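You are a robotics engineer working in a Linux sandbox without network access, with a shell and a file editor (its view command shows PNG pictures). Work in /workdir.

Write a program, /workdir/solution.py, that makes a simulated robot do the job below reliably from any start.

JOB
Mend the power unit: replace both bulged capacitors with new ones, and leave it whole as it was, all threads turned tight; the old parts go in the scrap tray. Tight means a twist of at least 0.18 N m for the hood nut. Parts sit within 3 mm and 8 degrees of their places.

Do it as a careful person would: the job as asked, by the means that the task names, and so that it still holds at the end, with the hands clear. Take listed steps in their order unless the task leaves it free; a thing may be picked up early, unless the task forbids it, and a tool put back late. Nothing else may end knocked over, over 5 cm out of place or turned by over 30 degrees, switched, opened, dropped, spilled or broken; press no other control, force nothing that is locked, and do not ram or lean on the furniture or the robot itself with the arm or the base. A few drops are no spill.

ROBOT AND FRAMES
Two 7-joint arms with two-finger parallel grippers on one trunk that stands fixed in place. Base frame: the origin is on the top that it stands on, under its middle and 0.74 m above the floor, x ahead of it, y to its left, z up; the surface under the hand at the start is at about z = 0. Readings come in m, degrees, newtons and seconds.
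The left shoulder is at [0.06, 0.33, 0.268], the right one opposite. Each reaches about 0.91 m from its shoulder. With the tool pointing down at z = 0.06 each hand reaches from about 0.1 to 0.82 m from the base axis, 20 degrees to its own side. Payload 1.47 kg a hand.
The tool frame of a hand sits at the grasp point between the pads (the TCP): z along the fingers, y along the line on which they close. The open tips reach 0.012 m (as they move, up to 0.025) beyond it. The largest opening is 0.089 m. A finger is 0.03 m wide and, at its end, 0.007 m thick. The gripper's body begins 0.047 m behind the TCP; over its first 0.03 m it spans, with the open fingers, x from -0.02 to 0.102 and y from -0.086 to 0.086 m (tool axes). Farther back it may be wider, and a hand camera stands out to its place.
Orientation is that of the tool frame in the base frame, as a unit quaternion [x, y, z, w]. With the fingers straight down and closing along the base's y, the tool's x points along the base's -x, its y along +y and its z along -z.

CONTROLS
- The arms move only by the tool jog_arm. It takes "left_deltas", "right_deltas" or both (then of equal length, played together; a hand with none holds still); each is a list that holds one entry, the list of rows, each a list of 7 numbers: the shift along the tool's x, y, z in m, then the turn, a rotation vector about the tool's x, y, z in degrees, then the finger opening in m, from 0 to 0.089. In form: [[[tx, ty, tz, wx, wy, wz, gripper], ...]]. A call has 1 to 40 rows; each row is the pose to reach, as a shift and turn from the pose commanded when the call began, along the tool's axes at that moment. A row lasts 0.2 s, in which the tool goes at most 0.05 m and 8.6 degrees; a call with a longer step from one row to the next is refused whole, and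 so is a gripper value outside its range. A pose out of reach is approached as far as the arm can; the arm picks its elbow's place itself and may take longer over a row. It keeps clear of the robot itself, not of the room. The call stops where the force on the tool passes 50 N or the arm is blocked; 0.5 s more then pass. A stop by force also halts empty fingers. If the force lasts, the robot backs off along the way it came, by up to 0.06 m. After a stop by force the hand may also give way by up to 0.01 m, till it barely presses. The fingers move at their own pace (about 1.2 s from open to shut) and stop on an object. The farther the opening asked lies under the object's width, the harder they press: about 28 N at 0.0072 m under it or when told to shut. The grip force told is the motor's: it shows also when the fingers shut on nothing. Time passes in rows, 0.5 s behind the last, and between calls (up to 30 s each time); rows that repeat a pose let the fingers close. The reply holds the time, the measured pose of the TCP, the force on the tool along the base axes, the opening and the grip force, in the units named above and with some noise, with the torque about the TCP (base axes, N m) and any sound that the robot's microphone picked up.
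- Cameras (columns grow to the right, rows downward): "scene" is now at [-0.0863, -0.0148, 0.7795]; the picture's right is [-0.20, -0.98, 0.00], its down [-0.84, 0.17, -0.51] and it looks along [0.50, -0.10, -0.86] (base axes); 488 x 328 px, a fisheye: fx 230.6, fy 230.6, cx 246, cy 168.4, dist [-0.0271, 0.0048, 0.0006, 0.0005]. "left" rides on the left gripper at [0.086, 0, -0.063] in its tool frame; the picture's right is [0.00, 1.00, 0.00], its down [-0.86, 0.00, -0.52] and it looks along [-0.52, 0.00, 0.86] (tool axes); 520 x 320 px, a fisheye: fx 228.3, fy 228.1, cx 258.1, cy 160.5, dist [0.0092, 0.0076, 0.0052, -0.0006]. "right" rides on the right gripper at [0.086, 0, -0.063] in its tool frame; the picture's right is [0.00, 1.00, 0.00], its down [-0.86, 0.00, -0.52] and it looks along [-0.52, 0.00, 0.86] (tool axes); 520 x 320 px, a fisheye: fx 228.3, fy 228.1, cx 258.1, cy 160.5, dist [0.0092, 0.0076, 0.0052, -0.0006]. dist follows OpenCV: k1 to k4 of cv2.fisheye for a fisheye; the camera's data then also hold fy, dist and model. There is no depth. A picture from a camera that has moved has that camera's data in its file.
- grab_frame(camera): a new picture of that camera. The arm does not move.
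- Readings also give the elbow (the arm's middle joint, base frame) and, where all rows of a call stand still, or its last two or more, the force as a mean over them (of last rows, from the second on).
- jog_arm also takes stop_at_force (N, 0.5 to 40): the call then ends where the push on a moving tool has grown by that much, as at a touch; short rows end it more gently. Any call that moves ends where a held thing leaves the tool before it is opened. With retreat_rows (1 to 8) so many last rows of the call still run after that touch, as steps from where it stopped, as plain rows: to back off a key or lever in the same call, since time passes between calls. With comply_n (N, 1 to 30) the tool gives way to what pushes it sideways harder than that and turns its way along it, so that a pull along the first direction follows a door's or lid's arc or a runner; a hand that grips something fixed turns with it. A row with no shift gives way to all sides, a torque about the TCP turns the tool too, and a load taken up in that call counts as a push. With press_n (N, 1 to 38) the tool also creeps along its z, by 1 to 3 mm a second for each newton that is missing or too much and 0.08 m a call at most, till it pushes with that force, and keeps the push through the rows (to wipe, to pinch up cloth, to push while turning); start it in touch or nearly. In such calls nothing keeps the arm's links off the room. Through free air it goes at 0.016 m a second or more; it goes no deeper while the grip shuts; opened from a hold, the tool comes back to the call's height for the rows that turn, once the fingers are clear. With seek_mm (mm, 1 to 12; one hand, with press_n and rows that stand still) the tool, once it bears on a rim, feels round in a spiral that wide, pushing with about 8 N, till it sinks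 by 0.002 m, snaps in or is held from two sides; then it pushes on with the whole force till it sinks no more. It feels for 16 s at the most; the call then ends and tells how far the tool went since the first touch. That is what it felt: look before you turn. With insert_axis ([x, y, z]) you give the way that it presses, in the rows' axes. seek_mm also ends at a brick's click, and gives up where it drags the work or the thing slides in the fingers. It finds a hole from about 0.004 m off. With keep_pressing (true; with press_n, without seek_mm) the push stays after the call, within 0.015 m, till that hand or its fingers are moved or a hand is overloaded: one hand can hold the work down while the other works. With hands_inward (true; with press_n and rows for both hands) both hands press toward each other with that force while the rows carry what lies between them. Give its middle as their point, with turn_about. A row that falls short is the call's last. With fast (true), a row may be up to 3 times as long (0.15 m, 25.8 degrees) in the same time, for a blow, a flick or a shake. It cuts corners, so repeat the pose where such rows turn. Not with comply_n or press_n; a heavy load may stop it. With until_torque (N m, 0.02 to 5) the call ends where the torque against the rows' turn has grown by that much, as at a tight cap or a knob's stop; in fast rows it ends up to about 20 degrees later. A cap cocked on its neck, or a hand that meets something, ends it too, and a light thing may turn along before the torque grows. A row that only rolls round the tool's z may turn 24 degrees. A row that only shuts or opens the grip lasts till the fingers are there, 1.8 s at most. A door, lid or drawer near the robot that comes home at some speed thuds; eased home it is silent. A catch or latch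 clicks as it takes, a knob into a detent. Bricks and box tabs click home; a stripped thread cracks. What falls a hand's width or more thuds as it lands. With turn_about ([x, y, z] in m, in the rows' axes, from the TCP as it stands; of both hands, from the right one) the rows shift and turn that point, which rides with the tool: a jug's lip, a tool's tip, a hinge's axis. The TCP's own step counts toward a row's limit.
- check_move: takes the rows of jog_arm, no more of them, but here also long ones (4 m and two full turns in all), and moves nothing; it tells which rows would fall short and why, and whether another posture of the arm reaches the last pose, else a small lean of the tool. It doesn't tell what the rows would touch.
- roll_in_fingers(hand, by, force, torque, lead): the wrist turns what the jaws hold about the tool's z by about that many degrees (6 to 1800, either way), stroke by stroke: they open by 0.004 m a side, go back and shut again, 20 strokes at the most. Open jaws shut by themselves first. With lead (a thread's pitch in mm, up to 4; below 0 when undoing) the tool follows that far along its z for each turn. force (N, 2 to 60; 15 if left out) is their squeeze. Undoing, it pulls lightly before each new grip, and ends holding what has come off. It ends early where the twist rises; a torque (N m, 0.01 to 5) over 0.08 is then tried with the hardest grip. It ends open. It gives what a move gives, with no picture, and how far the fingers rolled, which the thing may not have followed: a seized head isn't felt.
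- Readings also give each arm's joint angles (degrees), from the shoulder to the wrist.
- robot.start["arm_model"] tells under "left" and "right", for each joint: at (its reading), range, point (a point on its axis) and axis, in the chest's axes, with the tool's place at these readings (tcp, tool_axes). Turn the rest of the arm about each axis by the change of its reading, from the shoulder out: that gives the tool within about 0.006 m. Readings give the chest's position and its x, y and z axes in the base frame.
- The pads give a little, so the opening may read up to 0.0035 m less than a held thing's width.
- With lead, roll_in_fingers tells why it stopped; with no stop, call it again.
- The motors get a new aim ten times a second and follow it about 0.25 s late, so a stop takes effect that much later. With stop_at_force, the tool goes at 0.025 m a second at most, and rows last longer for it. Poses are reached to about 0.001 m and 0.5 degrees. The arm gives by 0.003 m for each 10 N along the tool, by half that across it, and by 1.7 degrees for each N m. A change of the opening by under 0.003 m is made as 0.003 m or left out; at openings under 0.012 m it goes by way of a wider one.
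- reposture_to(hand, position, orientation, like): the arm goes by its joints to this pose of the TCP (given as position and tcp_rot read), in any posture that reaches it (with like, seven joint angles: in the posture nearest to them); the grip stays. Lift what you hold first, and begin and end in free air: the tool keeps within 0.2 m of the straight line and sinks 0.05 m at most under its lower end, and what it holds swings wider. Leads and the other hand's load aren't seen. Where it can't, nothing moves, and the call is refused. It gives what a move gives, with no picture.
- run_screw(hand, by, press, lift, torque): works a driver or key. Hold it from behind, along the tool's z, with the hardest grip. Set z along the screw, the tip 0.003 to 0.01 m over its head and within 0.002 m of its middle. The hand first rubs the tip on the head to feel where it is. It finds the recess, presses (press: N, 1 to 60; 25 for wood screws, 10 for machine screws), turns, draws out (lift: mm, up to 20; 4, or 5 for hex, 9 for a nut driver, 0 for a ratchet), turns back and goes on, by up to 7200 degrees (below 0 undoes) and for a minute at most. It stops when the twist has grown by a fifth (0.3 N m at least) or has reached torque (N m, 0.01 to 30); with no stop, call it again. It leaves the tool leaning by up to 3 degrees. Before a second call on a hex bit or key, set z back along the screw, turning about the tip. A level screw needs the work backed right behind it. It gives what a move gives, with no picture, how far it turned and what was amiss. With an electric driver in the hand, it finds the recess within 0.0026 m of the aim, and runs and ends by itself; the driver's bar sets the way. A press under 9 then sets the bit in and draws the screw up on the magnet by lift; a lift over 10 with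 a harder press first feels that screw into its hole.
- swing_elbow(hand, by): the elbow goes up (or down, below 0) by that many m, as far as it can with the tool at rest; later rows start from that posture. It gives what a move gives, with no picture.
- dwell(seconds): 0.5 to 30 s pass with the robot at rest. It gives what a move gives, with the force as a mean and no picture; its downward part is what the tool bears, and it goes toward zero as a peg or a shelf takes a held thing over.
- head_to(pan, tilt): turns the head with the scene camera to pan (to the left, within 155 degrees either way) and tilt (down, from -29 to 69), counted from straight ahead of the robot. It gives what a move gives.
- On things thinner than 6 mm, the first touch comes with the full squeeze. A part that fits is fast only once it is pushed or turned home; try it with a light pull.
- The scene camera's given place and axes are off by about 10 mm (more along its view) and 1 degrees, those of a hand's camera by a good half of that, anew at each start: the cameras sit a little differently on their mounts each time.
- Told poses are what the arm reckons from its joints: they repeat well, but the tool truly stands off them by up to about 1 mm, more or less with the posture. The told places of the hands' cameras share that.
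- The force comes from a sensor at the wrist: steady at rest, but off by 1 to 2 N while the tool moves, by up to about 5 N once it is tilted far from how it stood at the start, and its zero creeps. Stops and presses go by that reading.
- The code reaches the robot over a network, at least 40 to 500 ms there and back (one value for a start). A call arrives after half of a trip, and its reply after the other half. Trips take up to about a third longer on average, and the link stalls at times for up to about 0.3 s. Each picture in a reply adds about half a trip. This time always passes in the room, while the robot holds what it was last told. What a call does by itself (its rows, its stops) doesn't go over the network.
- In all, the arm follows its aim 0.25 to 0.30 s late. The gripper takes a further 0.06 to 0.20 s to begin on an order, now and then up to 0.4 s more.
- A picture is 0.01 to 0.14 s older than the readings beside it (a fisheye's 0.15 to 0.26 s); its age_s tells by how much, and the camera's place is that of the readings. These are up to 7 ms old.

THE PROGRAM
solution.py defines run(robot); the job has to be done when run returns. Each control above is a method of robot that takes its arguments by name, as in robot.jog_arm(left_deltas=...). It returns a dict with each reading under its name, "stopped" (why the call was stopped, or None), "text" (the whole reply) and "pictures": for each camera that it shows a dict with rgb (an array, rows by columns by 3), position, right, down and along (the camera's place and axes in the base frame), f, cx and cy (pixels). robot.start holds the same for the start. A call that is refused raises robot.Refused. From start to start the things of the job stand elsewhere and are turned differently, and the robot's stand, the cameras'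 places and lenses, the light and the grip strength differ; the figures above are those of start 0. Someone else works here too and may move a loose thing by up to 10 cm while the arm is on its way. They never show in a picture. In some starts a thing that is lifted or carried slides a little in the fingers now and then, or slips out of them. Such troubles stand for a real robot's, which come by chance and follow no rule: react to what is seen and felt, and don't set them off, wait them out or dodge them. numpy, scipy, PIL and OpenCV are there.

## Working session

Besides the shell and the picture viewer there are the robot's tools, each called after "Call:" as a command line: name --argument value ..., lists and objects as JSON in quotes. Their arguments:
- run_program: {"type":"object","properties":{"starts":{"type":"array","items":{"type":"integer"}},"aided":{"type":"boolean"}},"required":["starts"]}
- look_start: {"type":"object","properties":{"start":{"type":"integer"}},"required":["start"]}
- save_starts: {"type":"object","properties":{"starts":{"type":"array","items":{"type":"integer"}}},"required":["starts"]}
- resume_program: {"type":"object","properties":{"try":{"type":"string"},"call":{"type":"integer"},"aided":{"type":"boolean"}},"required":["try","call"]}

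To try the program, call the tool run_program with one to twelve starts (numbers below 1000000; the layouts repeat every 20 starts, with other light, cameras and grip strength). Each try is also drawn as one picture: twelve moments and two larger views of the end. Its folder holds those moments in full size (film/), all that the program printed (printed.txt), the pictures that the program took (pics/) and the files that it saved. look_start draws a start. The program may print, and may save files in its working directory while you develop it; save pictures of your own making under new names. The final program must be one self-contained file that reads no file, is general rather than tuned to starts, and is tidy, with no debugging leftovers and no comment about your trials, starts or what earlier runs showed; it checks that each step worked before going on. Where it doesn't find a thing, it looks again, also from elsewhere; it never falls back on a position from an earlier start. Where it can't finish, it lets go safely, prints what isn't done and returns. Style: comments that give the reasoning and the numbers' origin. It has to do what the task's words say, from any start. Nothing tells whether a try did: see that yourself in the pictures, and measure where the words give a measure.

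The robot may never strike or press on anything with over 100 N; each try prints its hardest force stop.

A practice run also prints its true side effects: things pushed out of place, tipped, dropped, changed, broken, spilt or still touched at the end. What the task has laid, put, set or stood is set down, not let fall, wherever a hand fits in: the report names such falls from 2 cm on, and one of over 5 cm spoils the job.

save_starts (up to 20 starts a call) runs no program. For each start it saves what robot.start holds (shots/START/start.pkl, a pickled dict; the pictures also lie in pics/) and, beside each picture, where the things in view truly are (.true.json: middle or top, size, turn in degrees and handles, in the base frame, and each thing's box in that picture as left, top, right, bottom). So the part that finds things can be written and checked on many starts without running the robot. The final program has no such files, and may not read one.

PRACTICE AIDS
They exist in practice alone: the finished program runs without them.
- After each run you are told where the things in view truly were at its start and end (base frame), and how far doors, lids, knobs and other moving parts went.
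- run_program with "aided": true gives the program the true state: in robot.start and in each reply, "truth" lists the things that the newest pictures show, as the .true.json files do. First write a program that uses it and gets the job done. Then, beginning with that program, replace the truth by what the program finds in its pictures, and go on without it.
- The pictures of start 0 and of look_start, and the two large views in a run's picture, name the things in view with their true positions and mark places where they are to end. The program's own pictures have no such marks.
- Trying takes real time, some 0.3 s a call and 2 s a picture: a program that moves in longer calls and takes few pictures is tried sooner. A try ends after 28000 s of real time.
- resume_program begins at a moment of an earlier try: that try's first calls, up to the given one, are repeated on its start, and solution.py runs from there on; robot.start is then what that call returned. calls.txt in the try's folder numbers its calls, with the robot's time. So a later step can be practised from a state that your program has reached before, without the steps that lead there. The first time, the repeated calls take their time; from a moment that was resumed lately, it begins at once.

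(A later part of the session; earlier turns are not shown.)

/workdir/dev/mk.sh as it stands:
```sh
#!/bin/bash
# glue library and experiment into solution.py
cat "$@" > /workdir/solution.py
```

```bash
cd /workdir && ls && cat mk.sh && wc -l src/*.py && cat src/s1_base.py src/s3_arm.py
```

```text
dev
mk.sh
pics
runs
shots
solution.py
src
src_bak1
src_bak2
src_bak3
start0
view
#!/bin/bash
# usage: mk.sh driver.py [run step]
cd /workdir/src
cat s1_base.py s2_vision.py s3_arm.py s4_hand.py s5_job.py hooks.py "$1" > ../solution.py
if [ -n "$2" ]; then
  L=$(grep "^{'step': $3," ../runs/$2/states.txt | tail -1); echo "STATE = $L" >> ../solution.py; echo "$L" | cut -c1-30
fi
python3 -c "import ast;ast.parse(open('/workdir/solution.py').read())"
    1 src/d_all.py
    1 src/d_open.py
    9 src/d_spare.py
   28 src/d_t.py
   46 src/d_x.py
   79 src/hooks.py
   96 src/s1_base.py
  442 src/s2_vision.py
  180 src/s3_arm.py
   87 src/s4_hand.py
  955 src/s5_job.py
 1924 total
"""Mend the power unit: swap its two bulged capacitors for the spares and close it again.

The left hand does the work and its camera does the seeing.  Lengths are in m, angles in
degrees, forces in N.  Sizes of parts were measured in rectified pictures and by touch.
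"""
from collections import namedtuple

import cv2
import numpy as np
from scipy.optimize import least_squares
from scipy.spatial.transform import Rotation

# ---------------------------------------------------------------------------- the parts

MAT_Z = 0.008                    # top of the job board; the table round it is at 0
BASE_Z = 0.025                   # rim of the unit's base
BOARD_Z = 0.026                  # circuit board, on which the capacitors and the hood stand
BAR_Z = 0.075                    # top of the clamp bar in its place
HOOD_Z = 0.077                   # top of the hood in its place
STUD_Z = 0.092                   # tips of the two studs
HOLDER_Z = 0.024                 # top of the wooden holder for spares
TRAY_Z, TRAY_FLOOR_Z = 0.032, 0.012
STUDS = (0.098, -0.098)          # along the unit from its middle, like the sockets
SOCKETS = (-0.066, -0.022, 0.022, 0.066)
HOLES = (-0.035, 0.035)          # along the holder from its middle
CAP_R, CAP_H, PIN_H = 0.0125, 0.040, 0.007
STRIPE = 27.5                    # the pale polarity stripe spans this angle to either side
NUT_R, NUT_H, PITCH = 0.013, 0.013, 0.001
DISC_H = 0.010                   # of a nut's knurled disc; the rest of its height is a collar below
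BAR_H, HOOD_H = 0.008, 0.051
REACH_OF_TIPS = 0.025            # of the fingers beyond the grasp point, at the openings used here


def finger_thickness(up):
    """Of a finger with its links, that far up from its tip."""
    return np.interp(up, [0, 0.015, 0.035, 0.045, 0.06], [0.007, 0.010, 0.012, 0.025, 0.040])


# ---------------------------------------------------------------------------- geometry

def turn(axis, degrees):
    return Rotation.from_euler(axis, degrees, degrees=True).as_matrix()


def wrap(degrees, period=360):
    return (degrees + period / 2) % period - period / 2


def heading(vector):
    return np.degrees(np.arctan2(vector[1], vector[0]))


def apart(a, b):
    """Distance on the level."""
    return np.hypot(a[0] - b[0], a[1] - b[1])


def at_height(point, z):
    return np.array([point[0], point[1], z])


class Pose:
    """A place and an orientation; calling it takes local points to the outer frame."""

    def __init__(self, p=(0, 0, 0), R=np.eye(3)):
        self.p, self.R = np.array(p, float), R

    def __call__(self, points):
        return self.p + np.asarray(points, float) @ self.R.T

    def __matmul__(self, other):
        return Pose(self(other.p), self.R @ other.R)

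    def local(self, points):
        return (np.asarray(points, float) - self.p) @ self.R

    def inverse(self):
        return Pose(-self.p @ self.R, self.R.T)

    def nudged(self, step):
        """Shifted by step[:3] in the outer frame, turned by step[3:] about its own axes."""
        return Pose(self.p + step[:3], self.R @ Rotation.from_rotvec(step[3:], degrees=True).as_matrix())

    @property
    def yaw(self):
        return heading(self.R[:, 0])


def level(point, z, yaw):
    return Pose(at_height(point, z), turn('z', yaw))


def turned_to(pose, yaw):
    """Turned about its own z, which is taken to be near upright."""
    return pose @ Pose(R=turn('z', yaw - pose.yaw))

# ---------------------------------------------------------------------------- moving

class Trouble(Exception):
    """A step did not work; it may be worth another try."""


class Dropped(Trouble):
    """What the fingers held is no longer between them."""


class Moved(Trouble):
    """The unit is not where it was."""


# Where the tool is: at yaw 0 the camera is on the robot's side; a positive lean tips the
# camera's side up.  The yaw is never wrapped, for the wrist cannot turn all the way round.
Stance = namedtuple('Stance', 'p yaw lean', defaults=(0.0,))
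WRIST_RANGE = 150.0              # of the last joint's 175: nearer its end the elbow swings away


def tool_pose(stance):
    return Pose(stance.p, turn('z', stance.yaw) @ turn('y', stance.lean) @ np.diag([-1.0, 1.0, -1.0]))


def raised(stance, by):
    return stance._replace(p=stance.p + [0, 0, by])


def between(a, b, share):
    return Stance(*(u + share * (v - u) for u, v in zip(a, b)))


class Arm:
    """One arm, moved along straight lines between stances."""

    def __init__(self, robot, side):
        self.robot, self.side = robot, side
        self.shoulder = np.array([0.06, 0.33 if side == 'left' else -0.33, 0.268])
        self.read(robot.start)
        # Yaws are counted so that the wrist is in the middle with the camera away from the shoulder.
        self.aim = self.measured(self.joints[6] + heading(self.pose.p - self.shoulder) + 180)._replace(lean=0.0)
        self.opening = min(self.width, 0.089)
        self.holding = None      # width of the thing in the fingers

    def read(self, reply):
        def reading(name):
            return np.array(reply[f'{self.side}_{name}'], float)

        self.pose = Pose(reading('position'), Rotation.from_quat(reading('tcp_rot')).as_matrix())
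        self.force, self.torque = reading('contact_force'), reading('wrist_torque')
        self.width, self.joints = float(reading('gripper_width')), reading('joint angles')
        self.text = reply['text']

    def measured(self, near_yaw):
        R = self.pose.R
        yaw = near_yaw + wrap(heading(R[:, 1]) - 90 - near_yaw)
        return Stance(self.pose.p, yaw, np.degrees(np.arctan2(R[2, 0], -R[2, 2])))

    def middle_yaw(self, point):
        """The yaw at which the left wrist would be in the middle of its range above point."""
        swing = wrap(heading(point - self.shoulder) - heading(self.aim.p - self.shoulder))
        return self.aim.yaw - self.joints[6] + swing

    def easy_yaw(self, point, yaw, period=360, spread=WRIST_RANGE):
        """The like of yaw that is nearest the middle of the wrist's range, or as near as it goes."""
        middle = self.middle_yaw(point)
        return middle + np.clip(wrap(yaw - middle, period), -spread, spread)

    def deltas(self, rows):
        """jog_arm's argument for (stance, opening) rows."""
        start, table = tool_pose(self.aim), []
        for stance, opening in rows:
            step = start.inverse() @ tool_pose(stance)
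            spin = Rotation.from_matrix(step.R).as_rotvec(degrees=True)
            if stance.lean == self.aim.lean == 0:                       # a plain roll may pass 180
                spin = [0, 0, self.aim.yaw - stance.yaw]
            table.append([float(value) for value in (*step.p, *spin, opening)])
        return {f'{self.side}_deltas': [table]}

    def line(self, start, goal, opening, stride=0.045):
        """Rows from start to goal, each within jog_arm's limits."""
        length, yaw, lean = np.linalg.norm(goal.p - start.p), goal.yaw - start.yaw, goal.lean - start.lean
        rolls = start.lean == goal.lean == 0 and length < 1e-5 * abs(yaw)
        twist = 23.9 if rolls else 8.4
        count = int(np.ceil(max(length / stride, np.hypot(yaw, lean) / twist, 1) - 1e-9))
        return [(between(start, goal, k / count), opening) for k in range(1, count)] + [(goal, opening)]

    def play(self, rows, **options):
        """Runs the rows; returns whether they were stopped on the way."""
        while rows:
            # A turn with a lean is written as one rotation vector, so it has to stay under 180.
            count = next((k for k, (stance, _) in enumerate(rows[:40]) if k and (stance.lean or self.aim.lean)
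                          and abs(stance.yaw - self.aim.yaw) + abs(stance.lean - self.aim.lean) > 170), 40)
            batch, rows = rows[:count], rows[count:]
            reply = self.robot.jog_arm(**self.deltas(batch), **options)
            self.read(reply)
            if reply['stopped']:
                path = [(self.aim, self.opening)] + batch
                passed = [(between(a, b, share), opening) for (a, _), (b, opening) in zip(path, path[1:])
                          for share in np.linspace(0, 1, 21)]
                self.aim, self.opening = min(passed, key=lambda row: np.hypot(*self.error(row[0]) * [1000, 1]))
            else:
                self.aim, self.opening = batch[-1]
            if self.holding and self.opening == 0 and self.width < self.holding - 0.006:
                self.holding = None
                raise Dropped('the part slipped out of the fingers')
            if reply['stopped']:
                return True
        return False

    def error(self, stance):
        """How far the tool is from the stance: (m, degrees)."""
        spin = Rotation.from_matrix(self.pose.R.T @ tool_pose(stance).R).magnitude()
        return np.array([np.linalg.norm(self.pose.p - stance.p), np.degrees(spin)])

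    def go(self, *stances, opening=None, exact=False):
        """Through free air by way of the stances.  exact: correct even half a millimetre."""
        opening = self.opening if opening is None else opening
        goal, rows = stances[-1], []
        for start, end in zip((self.aim,) + stances, stances):
            rows += self.line(start, end, opening, 0.03 if self.holding else 0.045)
        if self.play(rows + rows[-1:]):                                 # the last row twice, to come to rest
            raise Trouble('the hand was stopped on its way')
        distance, angle = self.error(goal)
        if distance > 0.0015 or angle > 0.8:
            self.aim = self.measured(goal.yaw)
            if distance > 0.012 or angle > 5:
                raise Trouble('the hand fell short of its goal')
        elif exact and distance > 0.0005:
            # The joints' play adds to a short move, so only part of the error is made up.
            self.aim = goal._replace(p=goal.p + 0.6 * (self.pose.p - goal.p))
        else:
            return
        self.play(self.line(self.aim, goal, opening) + [(goal, opening)])

    def feel(self, goal, force, stride=0.005):
        """Slowly to the goal; returns whether a push of that force ended the move first."""
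        return self.play(self.line(self.aim, goal, self.opening, stride), stop_at_force=force)

    def descend(self, goal, exact=False):
        """Down to where the way should be free, slowly enough to stop if it is not."""
        if self.feel(goal, 8):
            raise Trouble('something is in the way')
        if exact:
            self.go(goal, exact=True)

    def lift(self, z):
        """Straight up; returns whether the load is caught.  A pull of 13 N would tip the unit."""
        goal = self.aim._replace(p=at_height(self.aim.p, z))
        caught = self.feel(goal, 10 + np.clip(self.force[2], 0, 20))    # a push that is left eases first
        if not caught and self.error(goal)[0] > 0.0015:
            self.go(goal)
        return caught

    def press(self, force, seconds, **options):
        """Pushes along the tool with a steady force."""
        self.play([(self.aim, self.opening)] * round(seconds / 0.2), press_n=force, **options)
        self.aim = self.measured(self.aim.yaw)._replace(lean=self.aim.lean)

    def fingers(self, opening):
        self.holding = None
        self.play([(self.aim, opening)])

    def straighten(self):
        """Puts the elbow back on top, the tool ending where it is; it may stray by some cm."""
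        swing = heading(self.aim.p - self.shoulder)
        orientation = Rotation.from_matrix(tool_pose(self.aim).R).as_quat().tolist()
        joints = [-float(swing), 0, 0, 135, 0, 55, float(wrap(self.aim.yaw - swing - 180))]
        try:
            self.read(self.robot.reposture_to(hand=self.side, position=self.aim.p.tolist(), orientation=orientation, like=joints))
        except self.robot.Refused:
            print('the elbow stays as it is')

    def reaches(self, *stances):
        """Whether the arm can go by way of the stances without falling short."""
        rows = [(between(start, end, share), self.opening)
                for start, end in zip((self.aim,) + stances, stances) for share in (0.25, 0.5, 0.75, 1)]
        return 'every row is in reach' in self.robot.check_move(**self.deltas(rows))['text']
```

```bash
cd /workdir && cat src/s2_vision.py
```

```text
# ---------------------------------------------------------------------------- shapes
# A shape lists the edges that an eye at a given place sees of a part, as short pieces in the
# part's own frame.  Seen from the eye, each piece has the higher "tone" on its left; the tone
# is a mix of red, green and blue that sets the part off from what lies round it.

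Shape = namedtuple('Shape', 'edges tone size')
PALE, WARM, RED = (0.3, 0.4, 0.3), (0.7, 0.6, -1.0), (1.2, -1.2, 0.0)


def chop(corners, step, closed=True):
    """The line through the corners, cut into pieces no longer than step."""
    corners = np.asarray(corners, float)
    starts, ends = (corners, np.roll(corners, -1, 0)) if closed else (corners[:-1], corners[1:])
    counts = np.maximum(np.ceil(np.linalg.norm(ends - starts, axis=1) / step), 1).astype(int)
    side = np.repeat(np.arange(len(starts)), counts)
    index = np.arange(len(side)) - np.repeat(np.cumsum(counts) - counts, counts)
    shares = (index[:, None] + [0, 1]) / counts[side, None]
    return starts[side, None] + shares[..., None] * (ends - starts)[side, None]


def circle(radius, z, y=0.0, count=24):
    angles = np.arange(count) * 2 * np.pi / count
    return np.column_stack([radius * np.cos(angles), y + radius * np.sin(angles), np.full(count, z)])


def rectangle(half_x, half_y, z, x=0.0, y=0.0):
    return np.array([[x + half_x, y + half_y, z], [x - half_x, y + half_y, z],
                     [x - half_x, y - half_y, z], [x + half_x, y - half_y, z]])


def lattice(half_x, half_y):
    x, y = np.meshgrid(np.arange(-half_x, half_x, 0.002), np.arange(-half_y, half_y, 0.002))
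    return np.dstack([x, y, 0 * x])


def silhouette(top, depth, eye, step):
    """Outline, as the eye sees it, of the convex prism that reaches depth below the face top."""
    corners = np.vstack([top, top - [0, 0, depth]])
    ahead = corners.mean(0) - eye
    across = np.cross(ahead, np.eye(3)[np.argmin(np.abs(ahead))])
    seen = (corners - eye) @ np.column_stack([across, np.cross(across, ahead), ahead])
    flat = (seen[:, :2] / seen[:, 2:] * 1000).astype(np.float32)
    return chop(corners[cv2.convexHull(flat, returnPoints=False).ravel()], step)


def sunk(pieces):
    """The same edges with the lower tone inside: a hole, a slot or a dark body."""
    return pieces[:, ::-1]


# Four groups of eight vent slots; the origin is the middle of the hood's top.
VENTS = np.vstack([sunk(chop(rectangle(0.0212, 0.0012, 0, x, y + 0.00636 * (k - 3.5)), 0.011))
                   for x in (-0.0288, 0.0288) for y in (-0.0617, 0.0617) for k in range(8)])


def hood_edges(eye):
    return np.vstack([VENTS, chop(rectangle(0.063, 0.114, 0), 0.012)])


def base_edges(eye):
    """The open unit: the rim of its base, and the board but for the side of the heat sink."""
    return np.vstack([chop(rectangle(0.0688, 0.1217, 0), 0.005), chop(rectangle(0.058, 0.108, 0), 0.005, closed=False)])


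def bar_edges(eye):
    outline = silhouette(rectangle(0.008, 0.107, 0), BAR_H, eye, 0.004)
    ends = outline[np.ptp(outline[:, :, 1], axis=1) < 0.001]
    parts = [outline, ends, ends]                                       # only they tell its place lengthwise
    for y in STUDS:
        # One sees through a hole between the near half of its top rim and the far half of
        # its lower rim, but only when looking down steeply.
        towards = eye - [0, y, 0]
        if np.hypot(*towards[:2]) < 0.6 * towards[2]:
            for z, side in ((0, 1), (-BAR_H, -1)):
                rim = chop(circle(0.004, z, y, 16), 0.004)
                parts.append(sunk(rim[side * (rim.mean(1) - [0, y, z]) @ towards > 0]))
    return np.vstack(parts)


def nut_edges(eye):
    """The origin is the middle of its top.  The collar shows only from the side."""
    disc = silhouette(circle(0.0136, 0), DISC_H, eye, 0.004)            # over the knurl
    if eye[2] > 0.4 * np.linalg.norm(eye):
        return np.vstack([disc, sunk(chop(circle(0.003, 0, count=8), 0.004))])
    collar = silhouette(circle(0.007, -DISC_H), NUT_H - DISC_H, eye, 0.004)
    return np.vstack([disc, collar[collar[:, :, 2].mean(1) < -DISC_H - 0.001]])


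def hole_edges(eye):
    return sunk(chop(circle(0.00825, 0, count=16), 0.004))


def holder_edges(eye):
    body = silhouette(rectangle(0.018, 0.053, 0), HOLDER_Z - MAT_Z, eye, 0.004)
    return np.vstack([body] + [hole_edges(eye) + [0, y, 0] for y in HOLES])


def tray_edges(eye):
    rim = np.vstack([circle(0.010, 0, count=12) + corner for corner in rectangle(0.038, 0.055, 0)])
    return silhouette(rim, TRAY_Z - MAT_Z, eye, 0.006)


def cap_marks(eye):
    """The pale stripe (towards x) and the bare top (towards z); the origin is the body's middle."""
    angles = np.radians(np.linspace(-STRIPE, STRIPE, 5))
    arc = np.column_stack([CAP_R * np.cos(angles), CAP_R * np.sin(angles), np.full(5, 0.0012 - CAP_H / 2)])
    stripe = chop(np.vstack([arc, arc[::-1] * [1, 1, -1]]), 0.004)
    middles = stripe.mean(1)
    sight = (eye - middles) / np.linalg.norm(eye - middles, axis=1, keepdims=True)
    parts = [stripe[(middles * sight)[:, :2].sum(1) > 0.2 * CAP_R]]
    if eye[2] - CAP_H / 2 > 0.35 * np.linalg.norm(eye):
        parts.append(chop(circle(0.01065, CAP_H / 2), 0.004))
    return np.vstack(parts)


def cap_edges(eye):
    body = sunk(silhouette(circle(0.0123, CAP_H / 2), CAP_H, eye, 0.004))
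    middles = body.mean(1)
    on_stripe = np.abs(heading(middles.T)) < STRIPE + 10
    return np.vstack([body[~on_stripe], cap_marks(eye)])


HOOD = Shape(hood_edges, PALE, 0.135)
BASE = Shape(base_edges, WARM, 0.145)
BAR = Shape(bar_edges, RED, 0.128)
NUT = Shape(nut_edges, WARM, 0.028)
HOLDER = Shape(holder_edges, WARM, 0.088)       # with what may stand in it
HOLE = Shape(hole_edges, WARM, 0.012)
TRAY = Shape(tray_edges, WARM, 0.100)
CAP = Shape(cap_edges, PALE, 0.040)
HELD_CAP = Shape(cap_marks, PALE, 0.040)       # the dark fingers hide the body's outline


def lying(towards, roll=0):
    """A capacitor on its side, its top pointing to the given heading; stripe up at roll 0."""
    return turn('z', towards + 180) @ turn('y', -90) @ turn('z', roll)


# ---------------------------------------------------------------------------- seeing

Match = namedtuple('Match', 'pose quality evidence')
FAINT = 0.04                     # tone step per pixel, over brightness, that is half an edge


def best_of(matches):
    return max(matches, key=lambda match: match.evidence)


def preferring(likely, other):
    """The match that is likely beforehand, unless the other fits clearly better."""
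    return other if other.quality > likely.quality + 0.1 else likely


def sample(image, pixels):
    """Values of the image between its pixels; it is drawn out past its border, which so is no edge."""
    flat = np.asarray(pixels, np.float32).reshape(-1, pixels.shape[-2], 2)
    values = cv2.remap(image, flat, None, cv2.INTER_CUBIC, borderMode=cv2.BORDER_REPLICATE)
    return values.reshape(pixels.shape[:-1] + image.shape[2:])


def slopes(rgb, tone):
    """Gradient of a tone, relative to the brightness there so that shade does not matter."""
    smooth = cv2.GaussianBlur(rgb, (0, 0), 0.7)
    plane = smooth @ np.float32(tone)
    light = cv2.GaussianBlur(rgb.max(2), (0, 0), 3) + 12
    return np.dstack([cv2.Sobel(plane, cv2.CV_32F, 1, 0), cv2.Sobel(plane, cv2.CV_32F, 0, 1)]) / (8 * light[..., None])


def saturate(gradient):
    """Keeps an edge's direction and caps its strength, so that no one edge outvotes the rest."""
    return gradient / np.sqrt((gradient ** 2).sum(-1, keepdims=True) + FAINT ** 2)


class View:
    """One picture of the hand's fisheye camera, with the tool's pose when it was taken."""

    def __init__(self, picture, tool, mount, opening):
        self.lens, self.rgb = picture, picture['rgb'].astype(np.float32)
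        self.tool, self.eye, self.opening = tool, tool @ mount, opening
        self.gradients = {}

    def pixels(self, points):
        ray = self.eye.local(points)
        radius = np.hypot(ray[..., 0], ray[..., 1]) + 1e-12
        angle = np.arctan2(radius, ray[..., 2])
        scale = angle * np.polyval([*self.lens['dist'][::-1], 1], angle ** 2) / radius
        return ray[..., :2] * scale[..., None] * [self.lens['f'], self.lens['fy']] + [self.lens['cx'], self.lens['cy']]

    def shows(self, points):
        """Which points are in the picture and not behind a finger."""
        pixels = self.pixels(points)
        seen = np.all((pixels > 4) & (pixels < np.subtract(self.rgb.shape[1::-1], 5)), -1)
        eye = self.tool.local(self.eye.p)
        sight = self.tool.local(points) - eye
        for x in (0.015, 0.005, -0.005, -0.015):                        # slices through the fingers
            share = (x - eye[0]) / np.minimum(sight[..., 0], -1e-9)
            beside = np.abs(eye[1] + share * sight[..., 1]) - self.opening / 2
            up = REACH_OF_TIPS - eye[2] - share * sight[..., 2]
            seen &= (share > 1) | (up < -0.002) | (beside < -0.001) | (beside > finger_thickness(up) + 0.002)
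        return seen

    def colours(self, points):
        return sample(self.rgb, self.pixels(points))

    def gradient(self, tone):
        if tone not in self.gradients:
            self.gradients[tone] = slopes(self.rgb, tone)
        return self.gradients[tone]

    def plan(self, centre, half, step):
        """The level plane through centre as seen from above: x to the right, y upward."""
        offsets = np.arange(-half, half + 1) * step
        x, y = np.meshgrid(offsets, -offsets)
        return self.colours(centre + np.dstack([x, y, 0 * x]))


def left_normals(ends):
    """Normals, as long as the pieces, of pieces given in picture coordinates (rows downward)."""
    run = ends[:, 1] - ends[:, 0]
    return np.column_stack([run[:, 1], -run[:, 0]])


def search(view, shape, centre, reach, turns):
    """Slides the shape's edges over the level plane through centre, in each of the turns.

    Returns the placements within reach of centre that beat their neighbours, best first."""
    height = view.eye.p[2] - centre[2]
    step = np.linalg.norm(view.eye.p - centre) / view.lens['f']         # about one pixel
    half, slide = int(shape.size / step), int(reach / step) + 1
    field = saturate(slopes(view.plan(centre, half + slide, step), shape.tone))
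    field = cv2.GaussianBlur(field, (0, 0), 0.8)
    scores, lengths = [], []
    for R in turns:
        pose = Pose(centre, R)
        rays = pose(shape.edges(pose.local(view.eye.p))) - view.eye.p
        ends = (view.eye.p + rays * height / -rays[..., 2:] - centre)[..., :2] * [1, -1] / step
        normals = left_normals(ends)
        cells = np.clip(np.rint(ends.mean(1)).astype(int) + half, 0, 2 * half)
        kernel = np.zeros((2 * half + 1, 2 * half + 1, 2), np.float32)
        np.add.at(kernel, (cells[:, 1], cells[:, 0]), normals)
        lengths.append(np.linalg.norm(normals, axis=1).sum() + 1e-9)
        # Turns show different amounts of edge: prefer the one that explains the most of them.
        scores.append(cv2.matchTemplate(field, kernel, cv2.TM_CCORR) - np.float32(0.25 * lengths[-1]))
    best, which = np.max(scores, 0), np.argmax(scores, 0)
    rows, columns = np.nonzero(best == cv2.dilate(best, np.ones((int(0.02 / step) | 1,) * 2)))
    peaks = sorted(zip(best[rows, columns], rows, columns), reverse=True)[:4]
    return [Match(Pose(centre + np.array([column - slide, slide - row, 0]) * step, turns[which[row, column]]),
                  score / lengths[which[row, column]] + 0.25, score) for score, row, column in peaks]


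def trace(view, shape, pose, reach):
    """For each piece of edge in view, finds the steepest step of tone within reach (pixels).

    Returns the pieces' middles (own frame), normals and lengths (pixels), where along the
    normal the step lies, and how well the picture agrees with the edge as it is placed now."""
    pieces = shape.edges(pose.local(view.eye.p))
    pieces = pieces[view.shows(pose(pieces.mean(1)))]
    if not len(pieces):
        return None
    middles = pieces.mean(1)
    normals = left_normals(view.pixels(pose(pieces)))
    lengths = np.linalg.norm(normals, axis=1) + 1e-9
    normals /= lengths[:, None]
    offsets = np.arange(-reach, reach + 0.01, 0.125)
    spots = view.pixels(pose(middles))[:, None] + offsets[:, None] * normals[:, None]
    gradient = sample(view.gradient(shape.tone), spots)
    steepness = np.einsum('ijk,ik->ij', gradient, normals)
    peak = steepness.argmax(1)
    rows = np.arange(len(peak))
    agreement = np.einsum('ijk,ik->ij', saturate(gradient), normals)
    found = np.clip(agreement[rows, peak], 0, 1) * (peak > 0) * (peak < len(offsets) - 1)
    goals = (spots[rows, peak] * normals).sum(1)
    return middles, normals, lengths, goals, found, agreement[:, len(offsets) // 2]


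def fit(views, shape, guess, shift=0.01, rise=0.0, tilt=0.0, spin=20.0):
    """Moves the guess until the shape's edges lie on those of the pictures.

    shift, rise, tilt and spin (about the part's own z) say how far the guess may be off."""
    slack = np.maximum([shift, shift, rise, tilt, tilt, spin], 1e-7)
    step = np.zeros(6)
    for reach in (3.0, 2.0, 1.5, 1.5):
        traces = [(view, trace(view, shape, guess.nudged(step * slack), reach)) for view in views]
        traces = [(view, found) for view, found in traces if found]

        def misfit(step):
            pose = guess.nudged(step * slack)
            return np.concatenate([step] + [((view.pixels(pose(middles)) * normals).sum(1) - goals) * found
                                            * np.sqrt(np.minimum(lengths, 6) / 2)
                                            for view, (middles, normals, lengths, goals, found, _) in traces])

        step = least_squares(misfit, step, loss='soft_l1', f_scale=0.5, max_nfev=6).x
    pose = guess.nudged(step * slack)
    traces = [found for found in (trace(view, shape, pose, 0.125) for view in views) if found]
    lengths = np.concatenate([[0]] + [found[2] for found in traces])
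    agreement = np.concatenate([[0]] + [found[5] for found in traces])
    whole = sum(np.linalg.norm(left_normals(view.pixels(pose(shape.edges(pose.local(view.eye.p))))), axis=1).sum()
                for view in views)
    # Edges outside the picture count half against the match, so that a sliver cannot pass.
    quality = lengths @ agreement / max((lengths.sum() + whole) / 2, 1)
    return Match(pose, quality, lengths @ (agreement - 0.4))


def refine(view, shape, guess):
    """Fits a shape that is expected within 12 mm and 8 degrees of the guess, at its height."""
    turns = [guess.R @ turn('z', angle) for angle in range(-8, 9, 2)]
    return fit([view], shape, search(view, shape, guess.p, 0.012, turns)[0].pose)


def triangulate(views, shape, guess):
    """Fits a shape to several views, its height being unsure along the first one's line of sight."""
    sight = (guess.p - views[0].eye.p) / (guess.p[2] - views[0].eye.p[2])
    return best_of(fit(views, shape, Pose(guess.p + rise * sight, guess.R), rise=0.004) for rise in np.linspace(-0.008, 0.008, 5))


def scan(view, shape, centre, span, turns):
    """Rough placements within span of centre, best first.

    A part with some height looks different from place to place, so the area goes by tiles."""
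    count = int(np.ceil(span / (1.2 * shape.size)))
    offsets = (np.arange(count) * 2 + 1 - count) * span / count
    tiles = [centre + [x, y, 0] for x in offsets for y in offsets]
    return sorted((match for tile in tiles if view.shows(tile + rectangle(*[span / count / 2] * 2, 0)).any()
                   for match in search(view, shape, tile, span / count, turns)), key=lambda match: -match.evidence)


def pins_show(views, cap, end):
    """How clearly thin bright lines stand out beyond one end (-1 or 1) of a lying capacitor.

    Blue is used because the pins are bright in it and the wood and the tray are not."""
    clearest = 0.0
    for view in views:
        if end * cap.local(view.eye.p)[2] < -0.045:                     # the body hides that end
            continue
        side = np.cross(cap.R[:, 2], view.eye.p - cap.p)
        side /= np.linalg.norm(side)
        beyond = end * (CAP_H / 2 + np.linspace(0.002, 0.006, 5))
        points = cap.p + beyond[:, None, None] * cap.R[:, 2] + np.linspace(-0.009, 0.009, 37)[:, None] * side
        profile = view.colours(points)[..., 2].mean(0, keepdims=True)
        lines = cv2.morphologyEx(profile, cv2.MORPH_TOPHAT, np.ones((1, 9)))
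        clearest = max(clearest, lines.max() / (profile.mean() + 12))
    return clearest


def collar_shows(view, nut):
    """How sharply, in a slanting view, a collar breaks the smooth face that a flat nut turns up."""
    face = nut(np.vstack([circle(radius, 0) for radius in (0.006, 0.007, 0.008, 0.009)]))
    steep = np.linalg.norm(sample(view.gradient(WARM), view.pixels(face)), axis=-1)
    return np.percentile(steep, 85) / FAINT


def stained(views, cap):
    """Share of a capacitor's top that is brown from leaking: 0.6 if it is bulged, else none."""
    top = cap(np.vstack([circle(radius, CAP_H / 2) for radius in (0.003, 0.005, 0.007, 0.0085)]))
    brown = []
    for view in views:
        sight = view.eye.p - top.mean(0)
        if sight @ cap.R[:, 2] > 0.3 * np.linalg.norm(sight):
            red, _, blue = view.colours(top).T
            brown.extend((red > 1.8 * blue + 8)[view.shows(top)])
    return np.mean(brown) if brown else 0.0


def stripe_heading(views, cap):
    """Which way a standing capacitor's stripe faces; if no view shows it, away from them all."""
    ring = circle(CAP_R, 0, count=120)
    skin = cap.p + ring + np.linspace(-0.012, 0.012, 5)[:, None, None] * cap.R[:, 2]
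    votes = np.zeros(len(ring))
    for view in views:
        sight = view.eye.p - skin
        facing = view.shows(skin) & ((sight * ring).sum(-1) > 0.15 * CAP_R * np.linalg.norm(sight, axis=-1))
        if facing.any():
            # The stripe is over twice as bright as the body, which is most of what is seen.
            bright = view.colours(skin).min(-1)
            votes += (facing * np.clip(bright / (np.percentile(bright[facing], 25) + 5) - 1.5, -0.5, 0.5)).sum(0)
    angles = heading(ring.T)
    gaps = np.abs(wrap(angles[:, None] - angles))
    return angles[np.argmax(((gaps < STRIPE) + 0.02 * (1 - gaps / 180)) @ votes)]


def covered(view, place, half_x, half_y):
    """Share of a rectangle on the tray's floor where something hides its yellow."""
    red, green, blue = view.colours(place(lattice(half_x, half_y))).T
    return np.mean(np.minimum(red, 1.25 * green) < 2 * blue + 8)


def plain(view, place, half_x, half_y):
    """Whether the picture shows a level rectangle whole and without a sharp edge in it."""
    points = place(lattice(half_x, half_y))
    if not view.shows(points).all():
        return False
    steep = [np.linalg.norm(sample(view.gradient(tone), view.pixels(points)), axis=-1) for tone in (PALE, WARM)]
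    return np.count_nonzero(np.maximum(*steep) > 1.5 * FAINT) < 5


def camera_pose(picture):
    u, _, vt = np.linalg.svd(np.column_stack([picture['right'], picture['down'], picture['along']]))
    return Pose(picture['position'], u @ vt)


def told_seat(tools, cameras):
    """Where the told camera sits on the told tool, and the offset between the two kinds of reading.

    The offset, about 1 mm, stays put in the base frame; so turning the hand tells the two apart."""
    terms = np.vstack([np.hstack([tool.R, np.eye(3, 2)]) for tool in tools])
    x = np.linalg.lstsq(terms, np.concatenate([camera.p - tool.p for tool, camera in zip(tools, cameras)]), rcond=None)[0]
    R = Rotation.from_matrix([tool.R.T @ camera.R for tool, camera in zip(tools, cameras)]).mean().as_matrix()
    return Pose(x[:3], R), Pose([*x[3:], 0])


def calibrate(views, mount, hood):
    """The camera's true seat on the hand and the hood's pose, from several views of the hood.

    The told seat is off by some millimetres, more than a pin's or a stud's play.  The hood's
    vents make a sharp pattern, and only the true seat lets all views agree on where it is."""
    marks = rectangle(0.05, 0.085, 0)
    for _ in range(2):
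        views = [View(view.lens, view.tool, mount, view.opening) for view in views]
        seen = []
        for view in views:
            rough = [search(view, HOOD, hood.p + [0, 0, rise], 0.025, [hood.R @ turn('z', a) for a in (-2, 0, 2)])[0]
                     for rise in (-0.008, 0, 0.008)]
            match = best_of(fit([view], HOOD, guess.pose, rise=0.02, tilt=3) for guess in rough)
            if match.quality > 0.4:
                seen.append((view, view.pixels(match.pose(marks))))
        if len(seen) < 4:
            return mount, hood, np.inf

        def solution(x):
            return mount.nudged(x[:6] * np.repeat([0.001, 1], 3)), hood.nudged([x[6] / 1000, x[7] / 1000, 0, 0, 0, x[8]])

        def misfit(x):
            seat, place = solution(x)
            for view, _ in seen:
                view.eye = view.tool @ seat
            return np.concatenate([(view.pixels(place(marks)) - pixels).ravel() for view, pixels in seen])

        result = least_squares(misfit, np.zeros(9), loss='soft_l1', f_scale=0.5)
        mount, hood = solution(result.x)
    return mount, hood, np.sqrt(np.mean(result.fun ** 2))
```

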